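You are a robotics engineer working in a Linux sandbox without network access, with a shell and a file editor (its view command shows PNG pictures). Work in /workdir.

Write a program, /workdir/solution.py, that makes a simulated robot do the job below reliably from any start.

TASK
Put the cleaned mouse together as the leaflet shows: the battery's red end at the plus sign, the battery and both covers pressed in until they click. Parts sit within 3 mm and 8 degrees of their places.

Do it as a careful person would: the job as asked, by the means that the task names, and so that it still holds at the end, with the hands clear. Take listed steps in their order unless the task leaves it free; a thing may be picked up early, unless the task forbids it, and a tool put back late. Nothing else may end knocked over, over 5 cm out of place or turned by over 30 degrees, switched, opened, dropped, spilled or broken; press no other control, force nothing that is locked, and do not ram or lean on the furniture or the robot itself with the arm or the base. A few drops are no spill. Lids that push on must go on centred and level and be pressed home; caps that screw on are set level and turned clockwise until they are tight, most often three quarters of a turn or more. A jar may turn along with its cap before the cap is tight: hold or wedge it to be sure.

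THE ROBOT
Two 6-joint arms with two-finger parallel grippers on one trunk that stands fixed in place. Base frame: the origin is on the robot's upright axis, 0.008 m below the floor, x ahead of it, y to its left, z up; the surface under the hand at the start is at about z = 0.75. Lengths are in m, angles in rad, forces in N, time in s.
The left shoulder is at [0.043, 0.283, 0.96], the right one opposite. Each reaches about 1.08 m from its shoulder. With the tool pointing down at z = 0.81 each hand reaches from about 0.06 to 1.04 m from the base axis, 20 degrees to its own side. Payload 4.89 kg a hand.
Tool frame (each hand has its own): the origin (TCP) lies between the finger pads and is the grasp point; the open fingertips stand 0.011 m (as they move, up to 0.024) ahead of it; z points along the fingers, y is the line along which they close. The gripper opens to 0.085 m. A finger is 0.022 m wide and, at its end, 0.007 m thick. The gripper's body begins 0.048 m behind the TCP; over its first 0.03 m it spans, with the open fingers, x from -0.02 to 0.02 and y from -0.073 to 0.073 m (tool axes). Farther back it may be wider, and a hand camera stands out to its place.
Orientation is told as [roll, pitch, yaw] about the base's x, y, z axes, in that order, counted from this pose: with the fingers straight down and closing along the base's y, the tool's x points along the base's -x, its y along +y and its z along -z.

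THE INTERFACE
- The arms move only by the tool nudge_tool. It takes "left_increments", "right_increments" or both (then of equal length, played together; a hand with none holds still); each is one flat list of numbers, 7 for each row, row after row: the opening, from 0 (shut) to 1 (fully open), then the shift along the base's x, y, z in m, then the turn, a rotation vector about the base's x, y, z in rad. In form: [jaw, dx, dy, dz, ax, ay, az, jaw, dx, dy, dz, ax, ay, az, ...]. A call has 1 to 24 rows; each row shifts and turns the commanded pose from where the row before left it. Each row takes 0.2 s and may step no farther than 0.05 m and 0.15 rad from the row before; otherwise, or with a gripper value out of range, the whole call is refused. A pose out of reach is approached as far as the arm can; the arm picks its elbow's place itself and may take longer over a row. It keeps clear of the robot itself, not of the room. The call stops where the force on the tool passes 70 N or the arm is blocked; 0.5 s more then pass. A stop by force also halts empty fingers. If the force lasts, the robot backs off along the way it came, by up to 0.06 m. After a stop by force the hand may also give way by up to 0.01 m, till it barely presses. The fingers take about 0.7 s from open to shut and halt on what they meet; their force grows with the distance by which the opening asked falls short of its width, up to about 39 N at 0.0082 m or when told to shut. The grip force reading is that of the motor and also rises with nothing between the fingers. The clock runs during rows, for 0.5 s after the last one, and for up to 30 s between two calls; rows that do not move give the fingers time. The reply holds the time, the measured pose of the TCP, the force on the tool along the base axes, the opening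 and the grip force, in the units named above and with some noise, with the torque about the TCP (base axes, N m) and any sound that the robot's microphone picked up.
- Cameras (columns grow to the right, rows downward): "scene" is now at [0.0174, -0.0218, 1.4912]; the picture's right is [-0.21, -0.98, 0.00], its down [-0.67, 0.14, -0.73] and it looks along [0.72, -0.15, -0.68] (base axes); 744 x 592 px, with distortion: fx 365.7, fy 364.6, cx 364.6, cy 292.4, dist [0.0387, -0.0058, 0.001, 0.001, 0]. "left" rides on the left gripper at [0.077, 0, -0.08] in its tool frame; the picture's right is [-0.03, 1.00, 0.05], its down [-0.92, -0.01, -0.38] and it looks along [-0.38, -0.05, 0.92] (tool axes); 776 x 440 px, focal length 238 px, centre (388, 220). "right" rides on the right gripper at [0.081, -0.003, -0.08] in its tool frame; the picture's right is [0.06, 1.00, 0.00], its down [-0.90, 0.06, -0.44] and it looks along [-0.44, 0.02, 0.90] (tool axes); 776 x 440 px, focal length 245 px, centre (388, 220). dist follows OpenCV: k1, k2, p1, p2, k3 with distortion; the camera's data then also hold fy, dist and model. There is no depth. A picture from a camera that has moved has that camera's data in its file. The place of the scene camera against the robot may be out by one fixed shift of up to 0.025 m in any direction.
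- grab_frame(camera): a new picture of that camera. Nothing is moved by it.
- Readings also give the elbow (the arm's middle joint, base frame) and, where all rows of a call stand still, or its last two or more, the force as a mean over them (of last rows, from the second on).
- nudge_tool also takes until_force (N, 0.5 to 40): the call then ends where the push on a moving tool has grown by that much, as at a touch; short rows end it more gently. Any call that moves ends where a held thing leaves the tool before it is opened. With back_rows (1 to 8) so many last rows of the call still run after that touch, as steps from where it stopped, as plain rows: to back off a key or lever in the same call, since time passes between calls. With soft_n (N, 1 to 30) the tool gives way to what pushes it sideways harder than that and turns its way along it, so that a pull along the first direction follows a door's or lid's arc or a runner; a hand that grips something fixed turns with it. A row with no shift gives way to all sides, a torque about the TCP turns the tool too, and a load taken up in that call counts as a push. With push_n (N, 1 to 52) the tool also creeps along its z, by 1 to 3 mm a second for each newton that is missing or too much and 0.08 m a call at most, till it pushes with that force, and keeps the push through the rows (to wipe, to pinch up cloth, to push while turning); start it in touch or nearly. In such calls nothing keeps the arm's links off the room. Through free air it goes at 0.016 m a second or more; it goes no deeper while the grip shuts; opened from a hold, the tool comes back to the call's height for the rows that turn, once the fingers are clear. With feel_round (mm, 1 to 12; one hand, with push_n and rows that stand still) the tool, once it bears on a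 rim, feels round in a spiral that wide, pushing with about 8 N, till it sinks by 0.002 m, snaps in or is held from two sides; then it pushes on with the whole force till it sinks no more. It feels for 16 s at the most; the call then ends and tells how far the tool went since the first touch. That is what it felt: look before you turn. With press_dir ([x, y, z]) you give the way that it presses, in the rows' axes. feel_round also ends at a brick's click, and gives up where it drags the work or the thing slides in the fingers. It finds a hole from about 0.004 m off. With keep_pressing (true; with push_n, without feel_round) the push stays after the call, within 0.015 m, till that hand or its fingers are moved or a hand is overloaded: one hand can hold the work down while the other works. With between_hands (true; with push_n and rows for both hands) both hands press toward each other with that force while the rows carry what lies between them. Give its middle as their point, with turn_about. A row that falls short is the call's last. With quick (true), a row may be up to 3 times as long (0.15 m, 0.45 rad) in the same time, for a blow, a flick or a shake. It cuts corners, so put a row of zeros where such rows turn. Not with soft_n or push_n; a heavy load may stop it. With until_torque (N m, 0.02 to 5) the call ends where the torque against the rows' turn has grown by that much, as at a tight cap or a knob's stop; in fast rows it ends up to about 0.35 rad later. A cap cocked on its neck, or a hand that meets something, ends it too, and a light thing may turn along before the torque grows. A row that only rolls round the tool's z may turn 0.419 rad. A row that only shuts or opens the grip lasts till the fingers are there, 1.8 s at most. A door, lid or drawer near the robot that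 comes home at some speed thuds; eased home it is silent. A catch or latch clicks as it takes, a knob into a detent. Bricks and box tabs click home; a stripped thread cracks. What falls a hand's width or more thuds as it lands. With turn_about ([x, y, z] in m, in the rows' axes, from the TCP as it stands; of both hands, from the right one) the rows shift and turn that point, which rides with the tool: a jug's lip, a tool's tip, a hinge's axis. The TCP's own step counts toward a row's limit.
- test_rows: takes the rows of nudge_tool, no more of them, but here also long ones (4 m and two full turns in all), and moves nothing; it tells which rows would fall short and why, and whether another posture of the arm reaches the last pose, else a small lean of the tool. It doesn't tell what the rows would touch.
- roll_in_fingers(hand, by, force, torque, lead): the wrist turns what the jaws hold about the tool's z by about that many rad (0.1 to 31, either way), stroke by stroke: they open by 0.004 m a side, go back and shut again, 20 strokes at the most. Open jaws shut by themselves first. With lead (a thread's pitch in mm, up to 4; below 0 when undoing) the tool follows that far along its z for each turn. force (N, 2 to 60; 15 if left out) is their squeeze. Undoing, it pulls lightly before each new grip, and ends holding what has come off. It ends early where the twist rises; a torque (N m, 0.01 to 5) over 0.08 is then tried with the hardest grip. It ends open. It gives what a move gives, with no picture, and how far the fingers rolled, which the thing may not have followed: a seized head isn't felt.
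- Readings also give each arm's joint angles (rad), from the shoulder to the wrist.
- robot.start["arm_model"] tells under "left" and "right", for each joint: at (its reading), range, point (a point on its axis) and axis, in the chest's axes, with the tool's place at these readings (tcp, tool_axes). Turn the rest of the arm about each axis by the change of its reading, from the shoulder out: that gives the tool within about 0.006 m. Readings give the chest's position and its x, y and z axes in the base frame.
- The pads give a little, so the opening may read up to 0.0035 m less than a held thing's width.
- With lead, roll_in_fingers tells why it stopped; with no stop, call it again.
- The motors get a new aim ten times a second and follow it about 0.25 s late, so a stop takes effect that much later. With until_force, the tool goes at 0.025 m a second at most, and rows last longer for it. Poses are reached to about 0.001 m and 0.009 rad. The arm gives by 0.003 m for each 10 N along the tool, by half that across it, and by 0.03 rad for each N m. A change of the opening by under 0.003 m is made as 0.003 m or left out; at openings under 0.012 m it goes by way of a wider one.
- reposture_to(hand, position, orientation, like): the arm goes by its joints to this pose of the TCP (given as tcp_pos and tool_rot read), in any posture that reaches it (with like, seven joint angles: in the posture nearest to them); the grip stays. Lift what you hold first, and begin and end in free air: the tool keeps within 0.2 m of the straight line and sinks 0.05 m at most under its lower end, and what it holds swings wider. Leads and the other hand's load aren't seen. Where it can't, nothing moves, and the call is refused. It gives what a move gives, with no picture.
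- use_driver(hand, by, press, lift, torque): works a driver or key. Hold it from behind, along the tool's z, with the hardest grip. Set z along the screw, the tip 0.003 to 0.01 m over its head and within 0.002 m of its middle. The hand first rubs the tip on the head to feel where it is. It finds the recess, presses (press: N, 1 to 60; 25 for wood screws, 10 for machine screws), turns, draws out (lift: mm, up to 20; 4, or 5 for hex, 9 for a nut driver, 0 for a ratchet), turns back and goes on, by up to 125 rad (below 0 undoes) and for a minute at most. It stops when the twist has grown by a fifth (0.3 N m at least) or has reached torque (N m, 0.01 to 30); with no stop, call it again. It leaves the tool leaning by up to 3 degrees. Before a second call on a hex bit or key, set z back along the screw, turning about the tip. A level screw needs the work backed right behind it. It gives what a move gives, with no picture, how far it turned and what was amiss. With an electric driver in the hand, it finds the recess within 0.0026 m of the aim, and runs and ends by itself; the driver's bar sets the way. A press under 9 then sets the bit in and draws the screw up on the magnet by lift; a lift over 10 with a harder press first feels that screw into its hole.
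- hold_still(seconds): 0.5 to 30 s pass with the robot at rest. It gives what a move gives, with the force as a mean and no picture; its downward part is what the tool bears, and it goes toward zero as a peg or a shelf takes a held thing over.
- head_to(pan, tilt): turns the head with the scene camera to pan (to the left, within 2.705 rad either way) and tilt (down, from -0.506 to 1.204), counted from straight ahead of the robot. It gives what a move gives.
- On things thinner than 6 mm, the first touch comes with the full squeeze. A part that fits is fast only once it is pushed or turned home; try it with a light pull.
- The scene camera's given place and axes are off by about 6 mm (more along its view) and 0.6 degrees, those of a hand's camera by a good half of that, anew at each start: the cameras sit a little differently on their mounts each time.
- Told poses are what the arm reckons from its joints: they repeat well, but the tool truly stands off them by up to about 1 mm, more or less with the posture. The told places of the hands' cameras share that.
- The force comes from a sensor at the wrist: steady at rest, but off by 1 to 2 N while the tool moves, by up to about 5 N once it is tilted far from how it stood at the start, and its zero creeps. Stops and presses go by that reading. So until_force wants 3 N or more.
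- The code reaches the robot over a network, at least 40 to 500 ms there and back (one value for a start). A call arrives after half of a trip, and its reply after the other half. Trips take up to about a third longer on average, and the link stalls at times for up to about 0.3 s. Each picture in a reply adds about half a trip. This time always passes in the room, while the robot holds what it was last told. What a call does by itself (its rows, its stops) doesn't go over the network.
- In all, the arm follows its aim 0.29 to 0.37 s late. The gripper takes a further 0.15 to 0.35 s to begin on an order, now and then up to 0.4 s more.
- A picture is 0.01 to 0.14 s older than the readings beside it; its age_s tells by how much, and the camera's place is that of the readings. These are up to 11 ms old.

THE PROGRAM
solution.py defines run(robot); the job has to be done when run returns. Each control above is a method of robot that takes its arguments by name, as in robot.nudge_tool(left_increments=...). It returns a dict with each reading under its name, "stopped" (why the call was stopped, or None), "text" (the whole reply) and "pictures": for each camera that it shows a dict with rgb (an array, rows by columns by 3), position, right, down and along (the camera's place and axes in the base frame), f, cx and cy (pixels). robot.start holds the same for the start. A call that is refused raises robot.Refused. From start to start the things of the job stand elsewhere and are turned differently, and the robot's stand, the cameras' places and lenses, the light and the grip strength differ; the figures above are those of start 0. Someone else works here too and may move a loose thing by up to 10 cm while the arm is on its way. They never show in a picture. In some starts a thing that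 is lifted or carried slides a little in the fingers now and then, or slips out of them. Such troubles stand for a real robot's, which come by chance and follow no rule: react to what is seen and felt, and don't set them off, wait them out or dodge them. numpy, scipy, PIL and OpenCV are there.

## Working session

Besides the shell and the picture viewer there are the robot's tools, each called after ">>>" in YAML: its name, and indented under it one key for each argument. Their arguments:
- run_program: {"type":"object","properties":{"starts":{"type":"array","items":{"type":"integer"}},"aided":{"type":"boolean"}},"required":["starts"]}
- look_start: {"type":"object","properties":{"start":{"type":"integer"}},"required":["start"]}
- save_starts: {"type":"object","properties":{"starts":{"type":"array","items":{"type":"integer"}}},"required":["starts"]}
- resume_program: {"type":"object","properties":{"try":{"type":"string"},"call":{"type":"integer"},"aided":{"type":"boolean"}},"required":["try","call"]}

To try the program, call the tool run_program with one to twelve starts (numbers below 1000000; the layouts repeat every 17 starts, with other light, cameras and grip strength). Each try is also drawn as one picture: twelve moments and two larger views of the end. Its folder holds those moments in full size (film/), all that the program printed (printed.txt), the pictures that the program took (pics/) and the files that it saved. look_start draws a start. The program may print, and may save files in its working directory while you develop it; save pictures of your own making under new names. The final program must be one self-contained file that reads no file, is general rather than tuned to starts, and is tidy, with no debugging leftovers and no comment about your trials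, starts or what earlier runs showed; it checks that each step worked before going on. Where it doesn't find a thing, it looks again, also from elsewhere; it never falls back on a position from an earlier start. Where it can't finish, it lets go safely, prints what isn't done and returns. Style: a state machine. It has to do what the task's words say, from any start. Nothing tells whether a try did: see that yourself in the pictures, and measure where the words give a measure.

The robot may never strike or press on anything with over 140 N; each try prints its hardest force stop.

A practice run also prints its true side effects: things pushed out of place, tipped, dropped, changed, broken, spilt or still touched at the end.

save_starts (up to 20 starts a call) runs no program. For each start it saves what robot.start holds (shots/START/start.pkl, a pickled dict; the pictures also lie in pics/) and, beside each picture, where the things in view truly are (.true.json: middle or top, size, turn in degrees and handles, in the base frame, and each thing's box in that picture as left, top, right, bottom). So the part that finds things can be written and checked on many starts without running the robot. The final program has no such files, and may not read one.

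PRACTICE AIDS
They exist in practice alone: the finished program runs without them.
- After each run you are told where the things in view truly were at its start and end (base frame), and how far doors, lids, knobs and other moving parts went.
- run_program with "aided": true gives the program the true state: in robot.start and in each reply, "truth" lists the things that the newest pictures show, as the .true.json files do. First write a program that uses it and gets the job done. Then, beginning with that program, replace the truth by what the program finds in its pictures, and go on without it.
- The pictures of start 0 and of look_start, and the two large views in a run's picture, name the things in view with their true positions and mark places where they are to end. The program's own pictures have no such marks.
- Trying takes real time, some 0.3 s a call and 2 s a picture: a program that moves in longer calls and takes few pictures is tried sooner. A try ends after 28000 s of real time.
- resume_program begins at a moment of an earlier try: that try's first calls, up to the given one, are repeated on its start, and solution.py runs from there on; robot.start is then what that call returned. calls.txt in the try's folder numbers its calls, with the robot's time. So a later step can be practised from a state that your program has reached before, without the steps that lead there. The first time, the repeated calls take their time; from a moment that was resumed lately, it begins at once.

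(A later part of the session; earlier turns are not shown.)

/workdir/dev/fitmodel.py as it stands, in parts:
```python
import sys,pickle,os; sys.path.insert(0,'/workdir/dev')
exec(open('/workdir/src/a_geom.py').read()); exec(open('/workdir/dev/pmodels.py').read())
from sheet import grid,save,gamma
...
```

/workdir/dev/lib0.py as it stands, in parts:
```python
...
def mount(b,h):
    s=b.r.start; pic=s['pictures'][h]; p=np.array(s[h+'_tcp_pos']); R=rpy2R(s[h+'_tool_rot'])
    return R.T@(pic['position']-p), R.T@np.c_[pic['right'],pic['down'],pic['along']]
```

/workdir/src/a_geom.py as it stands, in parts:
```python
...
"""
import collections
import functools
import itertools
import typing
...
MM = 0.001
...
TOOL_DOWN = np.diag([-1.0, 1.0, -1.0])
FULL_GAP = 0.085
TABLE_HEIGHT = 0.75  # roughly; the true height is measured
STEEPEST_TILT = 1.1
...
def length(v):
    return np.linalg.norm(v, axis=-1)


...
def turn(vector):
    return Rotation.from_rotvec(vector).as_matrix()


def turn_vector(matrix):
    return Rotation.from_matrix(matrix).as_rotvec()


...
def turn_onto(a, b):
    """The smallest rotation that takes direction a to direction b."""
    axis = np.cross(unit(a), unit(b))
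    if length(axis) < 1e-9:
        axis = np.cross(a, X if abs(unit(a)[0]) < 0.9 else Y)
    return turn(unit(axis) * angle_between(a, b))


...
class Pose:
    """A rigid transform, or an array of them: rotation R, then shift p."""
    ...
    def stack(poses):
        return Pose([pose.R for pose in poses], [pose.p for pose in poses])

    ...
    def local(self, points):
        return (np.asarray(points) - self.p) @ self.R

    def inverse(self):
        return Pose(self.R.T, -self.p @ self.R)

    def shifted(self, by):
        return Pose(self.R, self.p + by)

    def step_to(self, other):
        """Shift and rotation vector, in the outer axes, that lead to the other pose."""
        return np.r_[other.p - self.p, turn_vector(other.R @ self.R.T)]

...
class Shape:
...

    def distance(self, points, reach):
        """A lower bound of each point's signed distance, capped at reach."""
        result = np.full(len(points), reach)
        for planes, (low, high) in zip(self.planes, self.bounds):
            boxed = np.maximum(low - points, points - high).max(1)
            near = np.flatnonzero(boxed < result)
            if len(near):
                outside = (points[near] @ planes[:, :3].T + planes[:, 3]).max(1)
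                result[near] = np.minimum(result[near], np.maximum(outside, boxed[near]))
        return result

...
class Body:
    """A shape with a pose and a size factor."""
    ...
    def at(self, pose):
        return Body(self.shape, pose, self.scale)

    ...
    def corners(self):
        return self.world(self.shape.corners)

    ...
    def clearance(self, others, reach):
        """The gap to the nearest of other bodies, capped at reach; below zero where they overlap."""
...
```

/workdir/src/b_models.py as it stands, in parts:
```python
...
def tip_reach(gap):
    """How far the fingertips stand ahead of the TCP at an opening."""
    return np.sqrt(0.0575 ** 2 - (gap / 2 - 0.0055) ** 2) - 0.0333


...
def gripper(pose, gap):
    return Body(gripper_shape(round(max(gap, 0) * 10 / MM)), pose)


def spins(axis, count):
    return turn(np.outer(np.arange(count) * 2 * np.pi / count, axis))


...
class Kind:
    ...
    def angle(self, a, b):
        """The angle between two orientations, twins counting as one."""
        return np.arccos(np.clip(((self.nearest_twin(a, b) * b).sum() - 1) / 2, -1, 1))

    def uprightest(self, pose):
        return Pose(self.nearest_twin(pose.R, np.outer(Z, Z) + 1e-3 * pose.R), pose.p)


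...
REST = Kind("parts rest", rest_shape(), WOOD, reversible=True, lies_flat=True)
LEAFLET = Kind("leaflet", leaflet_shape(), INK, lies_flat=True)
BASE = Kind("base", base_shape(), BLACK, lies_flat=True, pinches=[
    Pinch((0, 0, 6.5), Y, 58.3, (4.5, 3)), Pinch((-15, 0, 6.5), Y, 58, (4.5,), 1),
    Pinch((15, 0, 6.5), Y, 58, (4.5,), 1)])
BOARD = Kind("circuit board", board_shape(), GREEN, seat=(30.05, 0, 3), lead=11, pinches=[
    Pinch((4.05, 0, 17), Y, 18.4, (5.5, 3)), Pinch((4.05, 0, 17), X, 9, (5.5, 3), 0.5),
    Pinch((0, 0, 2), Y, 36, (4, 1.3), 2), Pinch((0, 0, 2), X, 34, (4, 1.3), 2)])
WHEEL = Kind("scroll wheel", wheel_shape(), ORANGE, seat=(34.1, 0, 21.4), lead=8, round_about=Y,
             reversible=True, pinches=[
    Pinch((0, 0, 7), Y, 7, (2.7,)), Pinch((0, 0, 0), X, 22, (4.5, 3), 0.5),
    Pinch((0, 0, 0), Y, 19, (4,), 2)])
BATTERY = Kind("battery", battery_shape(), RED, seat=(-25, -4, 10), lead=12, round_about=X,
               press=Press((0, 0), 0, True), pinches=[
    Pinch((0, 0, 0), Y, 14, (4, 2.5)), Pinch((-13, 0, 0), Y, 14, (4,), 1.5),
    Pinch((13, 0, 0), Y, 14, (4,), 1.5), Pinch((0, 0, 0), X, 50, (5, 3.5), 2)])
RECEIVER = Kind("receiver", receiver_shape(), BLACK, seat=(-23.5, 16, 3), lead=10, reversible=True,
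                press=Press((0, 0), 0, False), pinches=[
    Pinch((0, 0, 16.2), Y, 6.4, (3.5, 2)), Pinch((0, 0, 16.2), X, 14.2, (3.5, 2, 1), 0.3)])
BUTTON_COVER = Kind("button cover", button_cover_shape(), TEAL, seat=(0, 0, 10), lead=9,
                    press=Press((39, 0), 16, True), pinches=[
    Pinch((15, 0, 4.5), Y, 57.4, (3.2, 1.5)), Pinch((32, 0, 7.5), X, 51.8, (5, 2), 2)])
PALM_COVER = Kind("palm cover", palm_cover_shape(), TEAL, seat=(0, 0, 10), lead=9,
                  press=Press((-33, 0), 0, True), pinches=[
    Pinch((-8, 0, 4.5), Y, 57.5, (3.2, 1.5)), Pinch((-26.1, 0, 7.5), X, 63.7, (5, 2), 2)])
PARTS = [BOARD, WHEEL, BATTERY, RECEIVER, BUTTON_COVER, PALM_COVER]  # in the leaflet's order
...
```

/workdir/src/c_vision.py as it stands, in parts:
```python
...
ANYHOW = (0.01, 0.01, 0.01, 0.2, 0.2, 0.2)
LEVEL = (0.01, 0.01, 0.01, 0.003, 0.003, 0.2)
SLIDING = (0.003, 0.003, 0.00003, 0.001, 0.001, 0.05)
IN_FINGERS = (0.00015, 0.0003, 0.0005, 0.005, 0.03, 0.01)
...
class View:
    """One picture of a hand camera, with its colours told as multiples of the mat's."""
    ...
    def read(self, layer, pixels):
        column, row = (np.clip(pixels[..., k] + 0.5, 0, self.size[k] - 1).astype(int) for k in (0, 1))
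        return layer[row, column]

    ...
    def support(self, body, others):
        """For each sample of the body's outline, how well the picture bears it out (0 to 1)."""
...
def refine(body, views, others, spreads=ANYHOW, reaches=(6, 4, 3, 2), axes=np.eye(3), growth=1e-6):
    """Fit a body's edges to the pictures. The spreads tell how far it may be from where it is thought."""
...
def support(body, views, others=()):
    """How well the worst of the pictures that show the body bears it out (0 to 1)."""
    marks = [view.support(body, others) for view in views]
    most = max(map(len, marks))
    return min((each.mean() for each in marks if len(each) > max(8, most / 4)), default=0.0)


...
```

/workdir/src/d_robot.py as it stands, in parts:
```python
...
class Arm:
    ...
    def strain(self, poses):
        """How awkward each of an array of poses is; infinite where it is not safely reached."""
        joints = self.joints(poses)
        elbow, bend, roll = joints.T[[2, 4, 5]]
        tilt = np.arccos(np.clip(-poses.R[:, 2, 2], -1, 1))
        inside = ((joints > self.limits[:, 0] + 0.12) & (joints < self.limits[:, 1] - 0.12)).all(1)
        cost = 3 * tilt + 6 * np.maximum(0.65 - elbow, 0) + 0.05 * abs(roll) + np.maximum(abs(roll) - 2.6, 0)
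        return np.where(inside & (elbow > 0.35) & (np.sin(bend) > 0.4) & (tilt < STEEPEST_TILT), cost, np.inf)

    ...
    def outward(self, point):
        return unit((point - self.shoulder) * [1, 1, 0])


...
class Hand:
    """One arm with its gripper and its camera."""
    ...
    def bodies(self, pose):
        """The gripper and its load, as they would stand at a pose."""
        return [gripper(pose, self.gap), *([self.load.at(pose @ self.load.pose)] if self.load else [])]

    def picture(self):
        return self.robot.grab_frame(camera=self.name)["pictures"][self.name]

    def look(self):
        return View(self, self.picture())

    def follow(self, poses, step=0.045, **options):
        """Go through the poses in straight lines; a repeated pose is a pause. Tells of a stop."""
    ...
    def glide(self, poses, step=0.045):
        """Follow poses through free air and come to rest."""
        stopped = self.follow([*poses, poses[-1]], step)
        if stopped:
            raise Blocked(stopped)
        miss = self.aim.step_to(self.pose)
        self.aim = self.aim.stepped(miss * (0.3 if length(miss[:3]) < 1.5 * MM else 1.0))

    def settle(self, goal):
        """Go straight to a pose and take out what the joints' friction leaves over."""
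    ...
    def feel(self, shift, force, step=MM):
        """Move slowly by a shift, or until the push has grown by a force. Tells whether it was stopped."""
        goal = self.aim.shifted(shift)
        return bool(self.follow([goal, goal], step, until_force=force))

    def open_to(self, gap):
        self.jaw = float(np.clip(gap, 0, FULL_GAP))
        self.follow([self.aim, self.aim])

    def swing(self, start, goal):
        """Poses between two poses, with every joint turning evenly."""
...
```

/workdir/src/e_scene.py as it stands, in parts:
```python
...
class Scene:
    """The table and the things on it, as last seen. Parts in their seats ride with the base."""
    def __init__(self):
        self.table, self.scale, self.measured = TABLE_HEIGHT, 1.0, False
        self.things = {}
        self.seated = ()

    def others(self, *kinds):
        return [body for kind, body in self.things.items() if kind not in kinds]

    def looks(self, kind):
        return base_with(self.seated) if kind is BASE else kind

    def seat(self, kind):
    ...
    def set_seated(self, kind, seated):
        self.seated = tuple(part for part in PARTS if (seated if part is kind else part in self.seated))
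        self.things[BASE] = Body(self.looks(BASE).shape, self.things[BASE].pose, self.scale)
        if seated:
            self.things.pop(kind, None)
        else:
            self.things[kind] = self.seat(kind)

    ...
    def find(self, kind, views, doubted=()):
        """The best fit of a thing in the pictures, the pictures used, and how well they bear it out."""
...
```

```bash
cd /workdir; cat > src/f_plan.py <<'EOF'
# ---------------------------------------------------------------------------------------------
# Planning
# ---------------------------------------------------------------------------------------------

EASY_REACH = 0.8


class Plan(typing.NamedTuple):
    """How one hand takes a thing and where it puts it."""
    cost: float
    hand: Hand
    tool: Pose  # where the tool takes the thing
    opening: float
    width: float
    grasp: Pose  # the tool in the frame of the goal
    goal: Pose
    seating: bool


@functools.lru_cache(maxsize=None)
def grasps(kind, scale):
    """All the ways to hold a thing: tool poses in its frame, widths and costs."""
    found = []
    for pinch in kind.pinches:
        width, point = pinch.width * MM * scale, np.multiply(pinch.point, MM * scale)
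        for sign, spin, offset, depth in itertools.product(
                (1, -1), spins(pinch.axis, 48), (0, 4, -4, 7.5, -7.5), pinch.depths):
            closing, pointing = sign * pinch.axis, -spin[:, 2]
            axes = np.c_[np.cross(closing, pointing), closing, pointing]
            pose = Pose(axes, point + axes @ [offset * MM, 0, depth * MM * scale - tip_reach(width)])
            found.append((pose, width, pinch.cost + 0.02 * offset ** 2 + 0.5 * (pinch.depths[0] - depth)))
    poses, widths, costs = zip(*found)
    return Pose.stack(poses), np.array(widths), np.array(costs)


def release_gap(width):
    return max(width + 3.5 * MM, 12.5 * MM)


def cheapest(bounds, judge, most=None):
    """The best of judge's (cost, ...) answers, given a lower bound of the cost for each index."""
    best = None
    for index in np.argsort(bounds)[:most]:
        if bounds[index] >= (best[0] if best else np.inf):
            break
        answer = judge(index)
        if answer and answer[0] < (best[0] if best else np.inf):
            best = answer
    return best


class Planner:
    """Finds grasps, viewpoints and routes that the arms reach and that keep clear of the scene."""

    def __init__(self, scene):
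        self.scene = scene

    def rise_needed(self, hand, pose):
        """How far a pose lies below the height at which the hand passes over everything."""
        tops = [self.scene.table + 0.035, *(body.top for body in self.scene.others(LEAFLET))]
        lowest = min(body.bottom for body in [*hand.bodies(pose), gripper(pose, hand.jaw)])
        return max(tops) + (0.012 if hand.calibrated else 0.025) - lowest

    def near_leaflet(self, hand, pose):
        leaflet = [body for kind, body in self.scene.things.items() if kind is LEAFLET]
        return any(body.clearance(leaflet, 0.03) < 0.025 for body in hand.bodies(pose))

    def route(self, hand, goal):
        def freed(pose):
            pose = pose.shifted(Z * max(0, self.rise_needed(hand, pose)))
            while self.near_leaflet(hand, pose):
                pose = pose.shifted(-0.005 * X)
            return pose

        return [*map(freed, [hand.aim, *hand.swing(hand.aim, goal), goal]), goal]

    def viewpoint(self, hand, rotation, target, slant, distance=0.11):
        """The lowest safe pose from which the camera sees a target at a slant to the tool's axis."""
        pose, sight = Pose(rotation, target - rotation @ hand.mount.p), rotation @ [*slant, 1]
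        return pose.shifted(-sight * max(distance, self.rise_needed(hand, pose) / max(-sight[2], 0.1)))

    def close_looks(self, hand, target, like, distance=0.11):
        """Three viewpoints round a target, with the tool turned as nearly like a rotation as may be."""
        def judge(index):
            poses = [self.viewpoint(hand, rotations[index], target, slant, distance)
                     for slant in ((-0.05, -0.42), (-0.3, 0), (-0.05, 0.42))]
            if not any(self.near_leaflet(hand, pose) for pose in poses):
                height = max((pose @ hand.mount).p[2] for pose in poses) - target[2]
                return turns[index] + hand.arm.strain(Pose.stack(poses)).max() + 30 * max(height - 0.16, 0), poses

        hinge = np.cross(hand.arm.outward(target), Z)
        rotations = [like, *(turn(hinge * lean) @ spin @ TOOL_DOWN
                             for lean in (0, 0.25, 0.5, 0.75) for spin in spins(Z, 12))]
        turns = 0.5 * length(turn_vector(rotations @ like.T))
        best = cheapest(turns, judge)
        return best[1] if best else []

    def varied_looks(self, hand, target, count=8):
        """Viewpoints that differ as much as may be in roll, in tilt and in where they show a target."""
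        tilts = [np.eye(3), *turn(0.5 * spins(Z, 8)[:, 0])]
        slants = itertools.cycle([(-0.15, 0), (-0.1, 0.55), (-0.35, 0), (-0.1, -0.55), (0, 0)])
        poses, traits = [], []
        for (tilt, spin), slant in zip(itertools.product(tilts, spins(Z, 12)), slants):
            pose = self.viewpoint(hand, tilt @ spin @ TOOL_DOWN, target, slant)
            if hand.arm.strain(pose[None])[0] < np.inf and not self.near_leaflet(hand, pose):
                poses.append(pose)
                traits.append(np.r_[pose.R[:, 0], 2 * pose.R[2], slant])
        chosen, novelty = [], np.full(len(poses), np.inf)
        while len(chosen) < min(count, len(poses)):
            chosen.append(novelty.argmax())
            novelty = np.minimum(novelty, length(traits - traits[chosen[-1]]))
        return sorted((poses[index] for index in chosen), key=lambda pose: hand.arm.joints(pose[None])[0, 5])

    def crowding(self, tool, gap, bodies, floor, least):
        """The cost of the gripper coming near bodies; infinite if nearer than least, or on the table."""
        body = gripper(tool, gap)
        if (body.corners[:, 2] + 0.1 * np.minimum(body.shape.corners[:, 2], 0)).min() < floor + 0.6 * MM:
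            return np.inf
        room = body.clearance(bodies, least + 2 * MM) - least
        return np.inf if room < 0 else 0.5 * (2 - room / MM) ** 2

    def free_spots(self, kind, hands, count=4):
        """Roomy spots of the table between the things, within easy reach of the hands."""
        scene, body = self.scene, self.scene.things[kind]
        cells = np.array(list(itertools.product(np.arange(0.55, 0.95, 0.015), np.arange(-0.6, 0.6, 0.015),
                                                [scene.table + 0.008])))
        edges = ConvexHull(scene.spread[:, :2], qhull_options="QJ").equations
        outside = (cells[:, :2] @ edges[:, :2].T + edges[:, 2]).max(1)
        room = np.min([other.distance(cells, 0.2) for other in scene.others(kind)], 0) - body.radius
        cost = (300 * np.maximum(outside + 0.01 + body.radius, 0) + 60 * np.maximum(0.055 - room, 0)
                + length(cells - body.middle) + np.where(room < 0.012, np.inf, 0)
                + sum(50 * np.maximum(hand.arm.distance(cells) - EASY_REACH, 0) for hand in hands))
        spots = []
        while len(spots) < count and cost.min() < np.inf:
            spots.append((cells[cost.argmin()], cost.min()))
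            cost[length(cells - spots[-1][0]) < 0.04] = np.inf
        return [(spot, cost - spots[0][1]) for spot, cost in spots]

    def resting_goals(self, kind, hand, builder):
        """Poses on the table for a thing, with costs: best upright, else with its top toward the robot."""
        body = self.scene.things[kind]
        rotation = kind.uprightest(body.pose).R
        righting = turn_vector(turn_onto(rotation[:, 2], Z))
        shares = (1, 0.85, 0.7, 0.5, 0) if length(righting) > 0.4 else (1,)
        goals = []
        for (spot, cost), share, spin in itertools.product(self.free_spots(kind, {hand, builder}), shares, spins(Z, 12)):
            turned = body.at(Pose(spin @ turn(righting * share) @ rotation))
            place = [*(spot - turned.middle)[:2], self.scene.table - turned.bottom]
            cost += 20 * (1 - share) * length(righting) + 5 * (1 + turned.pose.R[:, 2] @ builder.arm.outward(spot)) - 5
            goals.append((Pose(turned.pose.R, place), cost + 0.2 * (1 - spin[0, 0])))
        return goals

    def transfer(self, kind, hand, goals, seating):
        """The cheapest way for a hand to bring a thing, held or not, to one of some goals with costs."""
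        scene, body, others = self.scene, self.scene.things[kind], self.scene.others(kind)
        twins = Pose(kind.twins(48), np.zeros((len(kind.twins(48)), 3)))
        if hand.load:
            holds = twins @ hand.load.pose.inverse()
            widths, costs = np.full(len(holds.p), hand.gap), np.zeros(len(holds.p))
            taking = costs[:, None]
        else:
            holds, widths, costs = grasps(kind, scene.scale)
            takes = (body.pose @ twins)[None] @ holds[:, None]
            taking = hand.arm.strain(takes)
        care = 2 if seating else 1
        puts = Pose.stack([pose for pose, _ in goals])[None] @ holds[:, None]
        putting = np.full(puts.p.shape[:2], np.inf)
        taken = taking.min(1) < np.inf
        putting[taken] = care * (hand.arm.strain(puts[taken]) + costs[taken, None]) + [cost for _, cost in goals]
        floor = np.clip(body.bottom, scene.table - 3 * MM, scene.table)

        def take(hold, twin):
            if hand.load:
                return 0.0, hand.pose, hand.gap
            tool, width = takes[hold, twin], widths[hold]
            cost = taking[hold, twin] + self.crowding(tool, width, others, floor, 0.3 * MM)
            if cost < np.inf and gripper(tool, width).clearance([body], MM) > -0.5 * MM:
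                extras = np.array([0.0, 0.5, 1.5])
                openings = np.minimum(width + np.array([20, 12, 6]) * MM, FULL_GAP)
                return cheapest(cost + extras, lambda k: (
                    cost + extras[k] + self.crowding(tool, openings[k], others, floor, 0.3 * MM), tool, openings[k]))

        def put(hold, goal):
            tool, width = puts[hold, goal], widths[hold]
            cost = putting[hold, goal] + self.crowding(tool, width, others, scene.table, -0.3 * MM)
            if cost < np.inf and self.crowding(tool, release_gap(width), others, scene.table, -2 * MM) < np.inf:
                return cost, goals[goal][0]

        def judge(hold):
            first = cheapest(taking[hold], functools.partial(take, hold), 6)
            second = first and cheapest(putting[hold], functools.partial(put, hold), 6)
            if second:
                return Plan(first[0] + second[0], hand, *first[1:], widths[hold], holds[hold], second[1], seating)

        return cheapest(taking.min(1) + putting.min(1), judge)

    def pressing(self, kind, hand):
        """The cost and the pose at which the fingertips would just touch a part that is home."""
        seat, gap = self.scene.seat(kind), kind.press.gap * MM
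        rolls = spins(Z, 2 if gap else 4)
        tools = seat.pose @ Pose(rolls @ TOOL_DOWN, np.tile([*kind.press.point, 0], (len(rolls), 1)) * MM * seat.scale)
        tools = tools.shifted(Z * (seat.top + tip_reach(gap) - tools.p[0, 2]))
        costs = hand.arm.strain(tools) + 0.1 * length(turn_vector(tools.R @ hand.pose.R.T))
        tool = tools[costs.argmin()]
        for _ in range(4):
            tool = tool.shifted(-Z * gripper(tool, gap).clearance([seat], 0.02))
        return costs.min(), tool


EOF
cat > src/g_job.py <<'EOF'
# ---------------------------------------------------------------------------------------------
# The state machine
# ---------------------------------------------------------------------------------------------

State = enum.Enum("State", "SURVEY LOCATE CALIBRATE CHOOSE PICK CARRY SET_DOWN INSERT PRESS CHECK "
                           "RECOVER GIVE_UP FINISH DONE")

BORNE_OUT = 0.5  # the least support at which a fit is believed


class Job:
    """Each state is the method of the same name, and returns the next state."""

    def __init__(self, robot):
        self.robot = robot
        self.hands = [Hand(robot, "left"), Hand(robot, "right")]
        self.scene = Scene()
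        self.planner = Planner(self.scene)
        self.hand = self.hands[0]  # the hand at work; the other one is parked
        self.kind = BASE  # the thing being worked on
        self.plan = None
        self.located = None  # the thing just measured, and the hand that saw it
        self.overview = []
        self.lost = {LEAFLET, BASE, REST, *PARTS}
        self.doubted = collections.defaultdict(list)
        self.visits = collections.Counter()

    def run(self):
        state = State.SURVEY
        while state is not State.DONE:
            self.visits[state, self.kind] += 1
            if self.visits[state, self.kind] > 20:
                state = State.GIVE_UP
            try:
                state = getattr(self, state.name.lower())()
            except (Blocked, self.robot.Refused):
                state = State.DONE if state in (State.GIVE_UP, State.FINISH) else State.RECOVER

    # ----- moves that several states make

    @property
    def builder(self):
        """The hand nearest to the base."""
        return min(self.hands, key=lambda hand: hand.arm.distance(self.scene.things[BASE].middle))

    def travel(self, goal):
        self.hand.glide(self.planner.route(self.hand, goal))

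    def park(self, hand):
        rest = Pose(TOOL_DOWN, (0.5, 0.6 * hand.side, TABLE_HEIGHT + 0.25))
        if length(hand.pose.p - rest.p) > 0.02:
            hand.glide(self.planner.route(hand, rest))

    def use(self, hand):
        self.park(next(other for other in self.hands if other is not hand))
        self.hand = hand

    def look_from(self, poses):
        views = []
        if not self.hand.load:
            self.hand.jaw = FULL_GAP
        for pose in poses:
            self.travel(pose)
            views.append(self.hand.look())
        return views

    def withdraw(self):
        """Draw the open fingers back along themselves."""
        self.hand.glide([self.hand.aim @ Pose(p=-0.012 * Z)], 0.004)
        self.hand.glide([self.hand.aim @ Pose(p=-0.025 * Z)])

    def let_go(self):
        hand = self.hand
        self.scene.things[self.kind] = hand.bodies(hand.pose)[1]
        hand.load = None
        hand.open_to(release_gap(self.plan.width))
        self.withdraw()

    def search(self, kinds):
        """Find lost things in the overview pictures."""
        for kind in (kind for kind in kinds if kind in self.lost):
            body, _, backing = self.scene.find(kind, self.overview, self.doubted[kind])
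            if backing > 0.25:
                self.scene.note(kind, body)
                self.lost.remove(kind)

    def load_is_there(self):
        """Measure how the load sits in the fingers; if it is gone, think of it as lying below."""
        hand = self.hand
        load = hand.bodies(hand.pose)[1]
        if hand.gap > hand.jaw + 1.5 * MM:
            view, others = View(hand, hand.picture(), of_load=True), self.scene.others(self.kind)
            load = hand.bodies(view.tool)[1]
            fits = [refine(load, [view], others, np.multiply(IN_FINGERS, play), reaches, view.tool.R)
                    for play, reaches in ((1, (4, 3, 2)), ([10, 1, 10, 1, 10, 1], (16, 8, 8, 6, 4, 3, 2)))]
            backings = [support(fit, [view], others) for fit in fits]
            load = fits[int(backings[1] > backings[0] + 0.12)]
            hand.load = load.at(view.tool.inverse() @ load.pose)
            self.scene.things[self.kind] = load
            return True
        self.scene.things[self.kind] = load.at(load.pose.shifted(Z * (self.scene.table - load.bottom)))
        hand.load = None
        return False

    # ----- states

    def survey(self):
        """Picture the whole table with both hands, from new places each time."""
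        rounds = self.visits[State.SURVEY, self.kind]
        if rounds > 4:
            return State.GIVE_UP
        aside, roll = [(0, 0), (0.1, 0.5), (-0.1, -0.5), (0.2, 0)][rounds - 1]
        rotation = turn(-0.2 * Y) @ turn(roll * Z) @ TOOL_DOWN
        self.overview = []
        for hand in sorted(self.hands, key=lambda hand: hand is self.hand):
            self.use(hand)
            self.overview += self.look_from(Pose(rotation, (x, (y + aside) * hand.side, TABLE_HEIGHT + 0.23))
                                            for x, y in ((0.7, 0.4), (0.7, 0.08), (0.84, 0.12), (0.84, 0.4)))
        self.search([LEAFLET, BASE])
        if BASE in self.lost or (LEAFLET in self.lost and rounds < 3):
            return State.SURVEY
        if not self.scene.measured:
            self.scene.table = self.scene.things[BASE].bottom
            self.use(self.builder)
        return State.CHOOSE if self.scene.measured and not self.hand.load else State.LOCATE

    def locate(self):
        """Measure a thing from close by: the one to be taken, or the base if a part is in the hand."""
        scene, hand = self.scene, self.hand
        kind = BASE if hand.load else self.kind
        like = (self.plan.goal @ self.plan.grasp).R if hand.load else self.plan.tool.R if self.plan else TOOL_DOWN
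        place = scene.things[kind].middle
        for roll, distance in ((0, 0.11), (0, 0.15), (1.5, 0.11), (-1.5, 0.15)):
            views = self.look_from(self.planner.close_looks(hand, place, turn(roll * Z) @ like, distance))
            body, used, backing = scene.find(kind, views)
            if backing > BORNE_OUT and len(used) > 1 and length(body.middle - place) < 0.03:
                scene.note(kind, body)
                if not hand.calibrated:
                    return State.CALIBRATE
                scene.update_around(kind, views)
                self.located = kind, hand
                return State.CARRY if hand.load else State.CHOOSE
            if backing > 0.35:
                place = body.middle
        self.doubted[kind].append(scene.things[kind].middle)
        self.lost.add(kind)
        return State.SURVEY

    def calibrate(self):
        """Picture a thing from all sides to learn where this hand's camera truly sits."""
        scene, hand, body = self.scene, self.hand, self.scene.things[self.kind]
        views = self.look_from(self.planner.varied_looks(hand, body.middle))
        others = scene.others(self.kind)
        body = calibrate(body, views, others, LEVEL if self.kind is BASE else ANYHOW, 1e-6 if scene.measured else 0.03)
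        if support(body, views, others) < 0.45:
            hand.mount_error = Pose()
            return State.LOCATE
        hand.calibrated = True
        scene.note(self.kind, body)
        if not scene.measured:
            scene.table, scene.scale, scene.measured = body.pose.p[2], body.scale, True
        return State.CHOOSE

    def best_plan(self, kind, hands, may_seat):
        """The cheapest way to seat a part, or else to set it down where it is easier to take."""
        def best(plans):
            return min(filter(None, plans), default=None,
                       key=lambda plan: plan.cost + (plan.hand is not self.hand) + (not plan.hand.calibrated))

        detour = 5.0 * (1 + self.visits[State.SET_DOWN, kind])
        plan = best(self.planner.transfer(kind, hand, [(self.scene.seat(kind).pose, 0)], True) for hand in hands if may_seat)
        if plan and plan.cost < detour:
            return plan
        plans = [plan]
        for hand in hands:
            goals = [(pose, cost + detour) for pose, cost in self.planner.resting_goals(kind, hand, self.builder)]
            plans.append(goals and self.planner.transfer(kind, hand, goals, False))
        return best(plans)

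    def choose(self):
        """Decide what to take next, with which hand and how."""
        scene, base = self.scene, self.scene.things[BASE]
        loose = [part for part in PARTS if part not in scene.seated]
        if not loose:
            return State.FINISH
        self.search([REST, *sorted(loose, key=lambda part: -part.patch_area)])
        self.overview = []
        on_base = [part for part in loose[1:] if part not in self.lost and scene.things[part].clearance([base], 0.01) < 5 * MM]
        too_far = self.builder.arm.distance(base.corners).max() > 0.92
        self.kind = on_base[0] if on_base else BASE if too_far else loose[0]
        if self.kind in self.lost:
            return State.SURVEY
        self.plan = self.best_plan(self.kind, self.hands, self.kind is loose[0])
        middle = scene.things[self.kind].middle
        self.use(self.plan.hand if self.plan else min(self.hands, key=lambda hand: hand.arm.distance(middle)))
        if self.located != (self.kind, self.hand):
            return State.LOCATE
        return State.PICK if self.plan else State.GIVE_UP

    def pick(self):
        """Close in on the thing, making sure that it has not moved, and lift it."""
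        scene, hand, plan = self.scene, self.hand, self.plan
        self.located = None
        hand.jaw = plan.opening
        self.travel(plan.tool @ Pose(p=-0.03 * Z))
        if not scene.is_still_there(self.kind, hand.look()):
            return State.LOCATE
        if hand.feel(plan.tool.p - hand.pose.p, 4, 2.5 * MM):
            hand.glide([hand.pose @ Pose(p=-0.7 * MM * Z)])
        else:
            hand.settle(plan.tool)
        if length(hand.pose.p - plan.tool.p) < 2.5 * MM and scene.is_still_there(self.kind, hand.look()):
            hand.open_to(plan.width - 6 * MM)
            if -3.8 * MM < hand.gap - plan.width < 2 * MM:
                miss = plan.tool.local(hand.pose.p) * [1, 0, 1]
                hand.load = scene.things[self.kind].at(plan.grasp.inverse().shifted(-miss))
                hand.glide([hand.aim.shifted(0.025 * Z)], 0.007)
                if not self.load_is_there():
                    return State.LOCATE
                return State.LOCATE if plan.seating else State.CARRY
            hand.open_to(plan.opening)
        self.withdraw()
        return State.LOCATE

    def carry(self):
        """Bring the load over its goal, planned anew for how it sits in the fingers."""
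        hand = self.hand
        if not self.load_is_there():
            return State.LOCATE
        plan = self.best_plan(self.kind, [hand], self.plan.seating)
        if not plan:
            return State.GIVE_UP
        self.plan = plan._replace(width=self.plan.width)
        hand.load = hand.load.at(plan.grasp.inverse())
        self.travel((plan.goal @ plan.grasp).shifted(Z * (self.kind.lead * plan.seating + 0.008)))
        return State.INSERT if plan.seating else State.SET_DOWN

    def set_down(self):
        """Lower the load until the table bears it."""
        if self.load_is_there():
            self.hand.feel(-0.014 * Z, 3.5)
            self.hand.glide([self.hand.pose.shifted(0.3 * MM * Z)])
            self.let_go()
        return State.CHOOSE

    def insert(self):
        """Line the part up over its seat, lower it in, and let go only if it went in."""
        scene, hand, kind = self.scene, self.hand, self.kind
        if not self.load_is_there() or not scene.is_still_there(BASE, hand.look()):
            return State.LOCATE
        home = scene.seat(kind).pose @ hand.load.pose.inverse()
        hand.settle(home.shifted(Z * kind.lead))
        hand.feel(-Z * (kind.lead + 5 * MM), 5)
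        self.height = hand.pose.p[2] - home.p[2]
        if self.height > 4 * MM:
            hand.glide([hand.pose.shifted(0.02 * Z)], 0.005)
            return State.LOCATE
        self.let_go()
        return State.PRESS if kind.press else State.CHECK

    def press(self):
        """Push the part down with the fingertips, harder and harder until it clicks."""
        kind = self.kind
        options = [(*self.planner.pressing(kind, hand), hand) for hand in self.hands]
        cost, home, hand = min(options, key=lambda option: option[0] + 2 * (option[2] is not self.hand))
        self.use(hand)
        hand.jaw = kind.press.gap * MM
        self.travel(home.shifted(0.01 * Z))
        clicks, unloaded = hand.clicks, hand.force
        hand.feel(-0.016 * Z, 4)
        while kind.press.clicks and hand.clicks == clicks and length(hand.force - unloaded) < 48:
            if hand.follow([hand.aim.shifted(-3 * MM * Z)] * 2, 1.5 * MM) or hand.aim.p[2] < home.p[2] - 0.03:
                break
        self.height = hand.pose.p[2] - home.p[2]
        hand.glide([hand.pose.shifted(0.02 * Z)], 0.005)
        return State.CHECK

    def check(self):
        """See that the part is in its place."""
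        scene, hand, kind = self.scene, self.hand, self.kind
        views = self.look_from(self.planner.close_looks(hand, scene.things[BASE].middle, hand.pose.R))
        scene.note(BASE, refine(scene.things[BASE], views, [*scene.others(BASE, kind), scene.seat(kind)], LEVEL))
        seat = scene.seat(kind)
        body = refine(seat, views, scene.others(kind))
        self.checked = support(body, views, scene.others(kind)), seat.pose.local(body.middle) - seat.pose.local(seat.middle), kind.angle(body.pose.R, seat.pose.R)
        scene.set_seated(kind, True)
        return State.CHOOSE

    def recover(self):
        """Rise clear after a move was stopped, and take stock."""
        hand = self.hand
        hand.glide([hand.pose.shifted(0.02 * Z)], 0.01)
        self.located = None
        if hand.load and self.load_is_there():
            return State.LOCATE if self.plan.seating else State.CARRY
        return State.CHOOSE if self.scene.measured else State.SURVEY

    def give_up(self):
        return State.FINISH

    def finish(self):
        """Take both hands clear and tell how things stand."""
        missing = [part.name for part in PARTS if part not in self.scene.seated]
        print(f"Not done: {', '.join(missing)} not in place." if missing else "The mouse is put together.")
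        for hand in self.hands:
            self.park(hand)
        return State.DONE


def run(robot):
    Job(robot).run()
EOF
python3 - <<'EOF'
p='/workdir/src/e_scene.py'; s=open(p).read()
s=s.replace("""        self.seated = ()

""","""        self.seated = ()
        self.spread = np.zeros((0, 3))  # where things have stood, so where there is table

    def note(self, kind, body):
        self.things[kind] = body
        self.spread = np.vstack([self.spread, body.corners[body.corners[:, 2] < body.bottom + 2 * MM]])

""",1)
s=s.rstrip()+'''

    def update_around(self, kind, views):
        """Measure a thing's neighbours too, and follow any that were moved."""
        centre = self.things[kind].middle
        for other, body in list(self.things.items()):
            if other not in (kind, LEAFLET) and body.distance(centre[None], 0.2) < 0.15:
                others = self.others(other)
                body = refine(body, views, others, LEVEL if other.lies_flat else ANYHOW, (12, 8, 6, 4, 3, 2))
                backing = support(body, views, others)
                if backing < 0.45 and other is not REST:
                    body, used, backing = self.find(other, views)
                    backing *= 0.8 * (len(used) > 1)
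                if backing > 0.45:
                    self.things[other] = body

    def is_still_there(self, kind, view):
        """Whether one picture fails to show that a thing has moved."""
        body, others = self.things[kind], self.others(kind)
        if len(view.support(body, others)) < 15:
            return True
        fit = refine(body, [view], others, SLIDING, (4, 3, 2))
        return support(fit, [view], others) > 0.4 and length(fit.middle - body.middle) < 2 * MM


'''
open(p,'w').write(s)
p='/workdir/src/a_geom.py'; s=open(p).read()
s=s.replace("import collections\n","import collections\nimport enum\n"); open(p,'w').write(s)
p='/workdir/src/d_robot.py'; s=open(p).read()
i=s.index("        joints = self.joints(poses)\n        elbow"); j=s.index("    def distance")
s=s[:i]+'''        tilt = np.arccos(np.clip(-poses.R[..., 2, 2], -1, 1))
        steep, result = tilt < STEEPEST_TILT, np.full(tilt.shape, np.inf)
        if steep.any():
            joints = self.joints(poses[steep])
            elbow, bend, roll = joints.T[[2, 4, 5]]
            inside = ((joints > self.limits[:, 0] + 0.12) & (joints < self.limits[:, 1] - 0.12)).all(1)
            cost = 3 * tilt[steep] + 6 * np.maximum(0.65 - elbow, 0) + 0.05 * abs(roll) + np.maximum(abs(roll) - 2.6, 0)
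            result[steep] = np.where(inside & (elbow > 0.35) & (np.sin(bend) > 0.4), cost, np.inf)
        return result

'''+s[j:]
open(p,'w').write(s)
EOF
cat > dev/hook.py <<'EOF'

# ======== dev hook ========
import pickle, time, traceback
np.set_printoptions(suppress=True, linewidth=170)
_N={BASE:'mouse base',BOARD:'circuit board',WHEEL:'scroll wheel',BATTERY:'mouse battery',RECEIVER:'mouse receiver',BUTTON_COVER:'button cover',PALM_COVER:'palm cover',REST:'parts rest',LEAFLET:'leaflet'}
def mm(v,d=1): return (np.asarray(v)*1000).round(d)
class _Rec:
    def __init__(s,robot):
        s.r=robot; s.start=robot.start; s.Refused=robot.Refused; s.log=[]; s.T={t['name']:t for t in robot.start.get('truth',[])}; s.time=0; s.verbose=False
    def __getattr__(s,name):
        def call(**kw):
            try: r=getattr(s.r,name)(**kw)
            except s.Refused as e:
                print('      REFUSED',e); s.log.append((name,kw,None)); raise
            s.log.append((name,kw,r)); s.T.update({t['name']:t for t in r.get('truth',[])}); s.time=r.get('time',s.time)
            extra=[l for l in r['text'].split('\n') if l and name!='grab_frame' and not l.startswith(('left_','right_','time','chest','head'))]
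            if name!='grab_frame' and (s.verbose or extra or r['stopped']):
                h='left' if 'left_increments' in kw else 'right'
                print('      #%d'%len(s.log),mm(r[h+'_tcp_pos']),'F',np.round(r[h+'_contact_force'],1),'gap',mm(r[h+'_finger_gap']),(r['stopped'] or '')[:60],'|',' / '.join(l for l in extra if not (r['stopped'] and r['stopped'] in l))[:200])
            return r
        return call
def _hook(rec):
    def err(k,b):
        t=rec.T.get(_N[k])
        if t is None or b is None: return ''
        yaw=np.degrees(np.arctan2(b.pose.R[1,0],b.pose.R[0,0])); per=180 if k.reversible else 360
        return 'err %s yaw %.0f (true tilt %s)'%(mm(b.middle-t['centre']),(yaw-t['yaw']+per/2)%per-per/2,t['tilt'])
    def tilt(R): return np.degrees(np.arccos(np.clip(R[2,2],-1,1)))
    def wrapm(cls,name,before=None,after=None):
        f=getattr(cls,name)
        def g(self,*a,**k):
            if before: before(self,*a)
            t=time.process_time(); r=f(self,*a,**k)
            if after: after(self,r,time.process_time()-t,*a)
            return r
        setattr(cls,name,g)
    for st in State:
        if st is State.DONE: continue
        def before(j,st=st):
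            rec.verbose=st.name in VERBOSE
            print('%s %s %s #%d t=%.0f'%(st.name,j.kind.name,j.hand.name,len(rec.log),rec.time),flush=True)
        def after(j,r,dt,st=st):
            if st is State.CALIBRATE: print('    mount',mm(Pose().step_to(j.hand.mount_error)),'scale %.4f table %.4f'%(j.scene.scale,j.scene.table),err(j.kind,j.scene.things[j.kind]))
            if st in (State.INSERT,State.PRESS): print('    height',mm(getattr(j,'height',0)))
            if st is State.CHECK and hasattr(j,'checked'): print('    checked sup %.2f'%j.checked[0],mm(j.checked[1]),'ang %.1f'%np.degrees(j.checked[2]),'seat',err(j.kind,j.scene.seat(j.kind)),'base',err(BASE,Body(BASE.shape,j.scene.things[BASE].pose,j.scene.scale)))
        wrapm(Job,st.name.lower(),before,after)
    wrapm(Scene,'find',None,lambda s,r,dt,k,*a: print('    find',k.name,'none' if r[0] is None else '%s tilt %.0f n %d sup %.2f %s'%(mm(r[0].middle,0),tilt(k.uprightest(r[0].pose).R),len(r[1]),r[2],err(k,Body(k.shape,r[0].pose,r[0].scale))),'%.1fs'%dt))
    wrapm(Scene,'is_still_there',None,lambda s,r,dt,k,*a: r or print('    MOVED',k.name))
    wrapm(Job,'best_plan',None,lambda j,p,dt,k,*a: print('    plan',k.name,'none' if not p else '%s cost %.1f %s w %.1f open %.1f tilt %.0f/%.0f tip %s goal %s'%(p.hand.name,p.cost,'SEAT' if p.seating else 'REST',p.width*1000,p.opening*1000,tilt(-p.tool.R),tilt(-(p.goal@p.grasp).R),mm(p.grasp(Z*tip_reach(p.width))),mm(p.goal.p,0)),'%.1fs'%dt))
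    def lb(j): j._before=j.hand.load.pose
    wrapm(Job,'load_is_there',lb,lambda j,r,dt: print('    load',('d %s gap %.1f %s'%(mm(j._before.step_to(j.hand.load.pose)),j.hand.gap*1000,err(j.kind,j.scene.things[j.kind]))) if r else 'GONE'))
VERBOSE=('PRESS','INSERT')
def run(robot):
    rec=_Rec(robot); _hook(rec)
    try: Job(rec).run()
    except Exception: traceback.print_exc(file=__import__('sys').stdout)
    if not hasattr(robot,'replay'):
        for n,k,r in rec.log:
            for p in (r or {}).get('pictures',{}).values(): p['rgb']=cv2.imencode('.png',p['rgb'],[cv2.IMWRITE_PNG_COMPRESSION,1])[1]
        pickle.dump(({k:v for k,v in robot.start.items() if k!='pictures'},rec.log),open('log.pkl','wb'))
EOF
cat > build.sh <<'EOF'
#!/bin/bash
# ./build.sh [dev]
cd /workdir
cat src/a_geom.py src/b_models.py src/c_vision.py src/d_robot.py src/e_scene.py src/f_plan.py src/g_job.py > solution.py
[ "$1" = dev ] && cat dev/hook.py >> solution.py
python3 -c "import solution" && wc -l solution.py; rm -rf __pycache__
EOF
chmod +x build.sh; ./build.sh dev; df -h /workdir | tail -1; du -sh runs
```

```text
1695 solution.py
/dev/vda        252G  3.0G   79G   4% /
1.3G	runs
```

>>> run_program:
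  starts: [0]
  aided: true

```text
start 0: the program ran to its end; ended at 462 s after 263 calls; force stops 0; side effects: wm cell is still touched; picture: runs/008_start0/film.png
truly, at the start (base frame, m): mouse base middle [0.816, -0.137, 0.757], turned 177.0 degrees; circuit board middle [0.758, 0.025, 0.76], turned -76.0 degrees; scroll wheel middle [0.942, -0.043, 0.76], turned -154.0 degrees; mouse receiver middle [0.761, -0.094, 0.76], turned -150.0 degrees; mouse battery middle [0.796, -0.054, 0.757], turned -36.0 degrees; button cover middle [0.856, -0.327, 0.763], turned -161.0 degrees; palm cover middle [0.675, -0.27, 0.763], turned 112.0 degrees; parts rest middle [0.814, 0.153, 0.757], turned -42.0 degrees
truly, at the end (base frame, m): mouse base middle [0.478, -0.602, 0.97], turned 180.0 degrees; circuit board middle [0.449, -0.604, 0.976], turned -180.0 degrees; scroll wheel middle [0.445, -0.606, 0.983], turned 178.0 degrees; mouse receiver middle [0.761, -0.094, 0.76], turned -150.0 degrees; mouse battery middle [0.501, -0.6, 0.979], turned 180.0 degrees; button cover middle [0.856, -0.327, 0.763], turned -161.0 degrees; palm cover middle [0.675, -0.27, 0.763], turned 112.0 degrees
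urn about the tool's z of: [2.443, -3.491]
      #236 [ 499.8  599.4 1000. ] F [ 0.1 -0.1  0.1] gap 85.1  | left joints allow a turn about the tool's z of: [2.269, -3.665]
      #237 [ 700.  -299.6  980. ] F [ 0.9  1.1 -0.8] gap 13.1  | right joints allow a turn about the tool's z of: [2.443, -3.491]
      #239 [699.8  20.3 980.3] F [ 1.1  0.9 -0.4] gap 13.1  | right joints allow a turn about the tool's z of: [2.094, -4.014]
      #241 [840.2 -20.6 980.2] F [ 0.5  1.6 -0.2] gap 13.1  | right joints allow a turn about the tool's z of: [2.094, -3.84]
      #243 [ 840.3 -300.5  980.1] F [ 0.7  1.2 -0.5] gap 13.1  | right joints allow a turn about the tool's z of: [2.443, -3.491]
    find base [570.  96. 761.] tilt 0 n 2 sup 0.13 err [-256.2  387.8 -194.8] yaw -63 (true tilt 20) 0.5s
SURVEY battery right #244 t=428
      #245 [ 500.1 -600.  1000.4] F [ 0.5  0.8 -0.5] gap 13.1  | right joints allow a turn about the tool's z of: [3.665, -2.269]
      #246 [700.4 599.6 980.3] F [-0.5  0.4  0.3] gap 85.1  | left joints allow a turn about the tool's z of: [2.443, -3.491]
      #248 [700.4 280.  980.5] F [0.5 0.5 0.1] gap 85.1  | left joints allow a turn about the tool's z of: [2.967, -2.967]
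      #250 [839.6 320.4 979.8] F [0.1 0.7 0.2] gap 85.1  | left joints allow a turn about the tool's z of: [2.967, -2.967]
      #252 [839.8 600.7 980.1] F [ 0.6  0.4 -0.3] gap 85.1  | left joints allow a turn about the tool's z of: [2.618, -3.316]
      #254 [ 500.3  599.6 1000.2] F [0.3 0.  0.4] gap 85.1  | left joints allow a turn about the tool's z of: [2.269, -3.665]
      #255 [ 700.2 -599.7  979.8] F [-0.1  1.1  0. ] gap 13.1  | right joints allow a turn about the tool's z of: [3.491, -2.443]
      #257 [ 699.6 -280.4  980.2] F [ 0.4  1.  -0.6] gap 13.1  | right joints allow a turn about the tool's z of: [2.967, -2.967]
      #259 [ 840.3 -320.5  980.4] F [ 0.6  1.2 -0.6] gap 13.1  | right joints allow a turn about the tool's z of: [2.967, -2.967]
      #261 [ 840.  -600.   980.4] F [ 0.4  1.5 -0.1] gap 13.1  | right joints allow a turn about the tool's z of: [3.316, -2.618]
    find base [ 750. -732.  763.] tilt 0 n 3 sup 0.17 err [ -73.8 -129.6 -192.3] yaw -1 (true tilt 17) 1.4s
SURVEY battery right #262 t=458
GIVE_UP battery right #262 t=458
FINISH battery right #262 t=458
Not done: battery, receiver, button cover, palm cover not in place.
      #263 [ 500.  -599.9  999.9] F [ 0.6  0.6 -0.3] gap 13.1  | right joints allow a turn about the tool's z of: [3.665, -2.269]
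```

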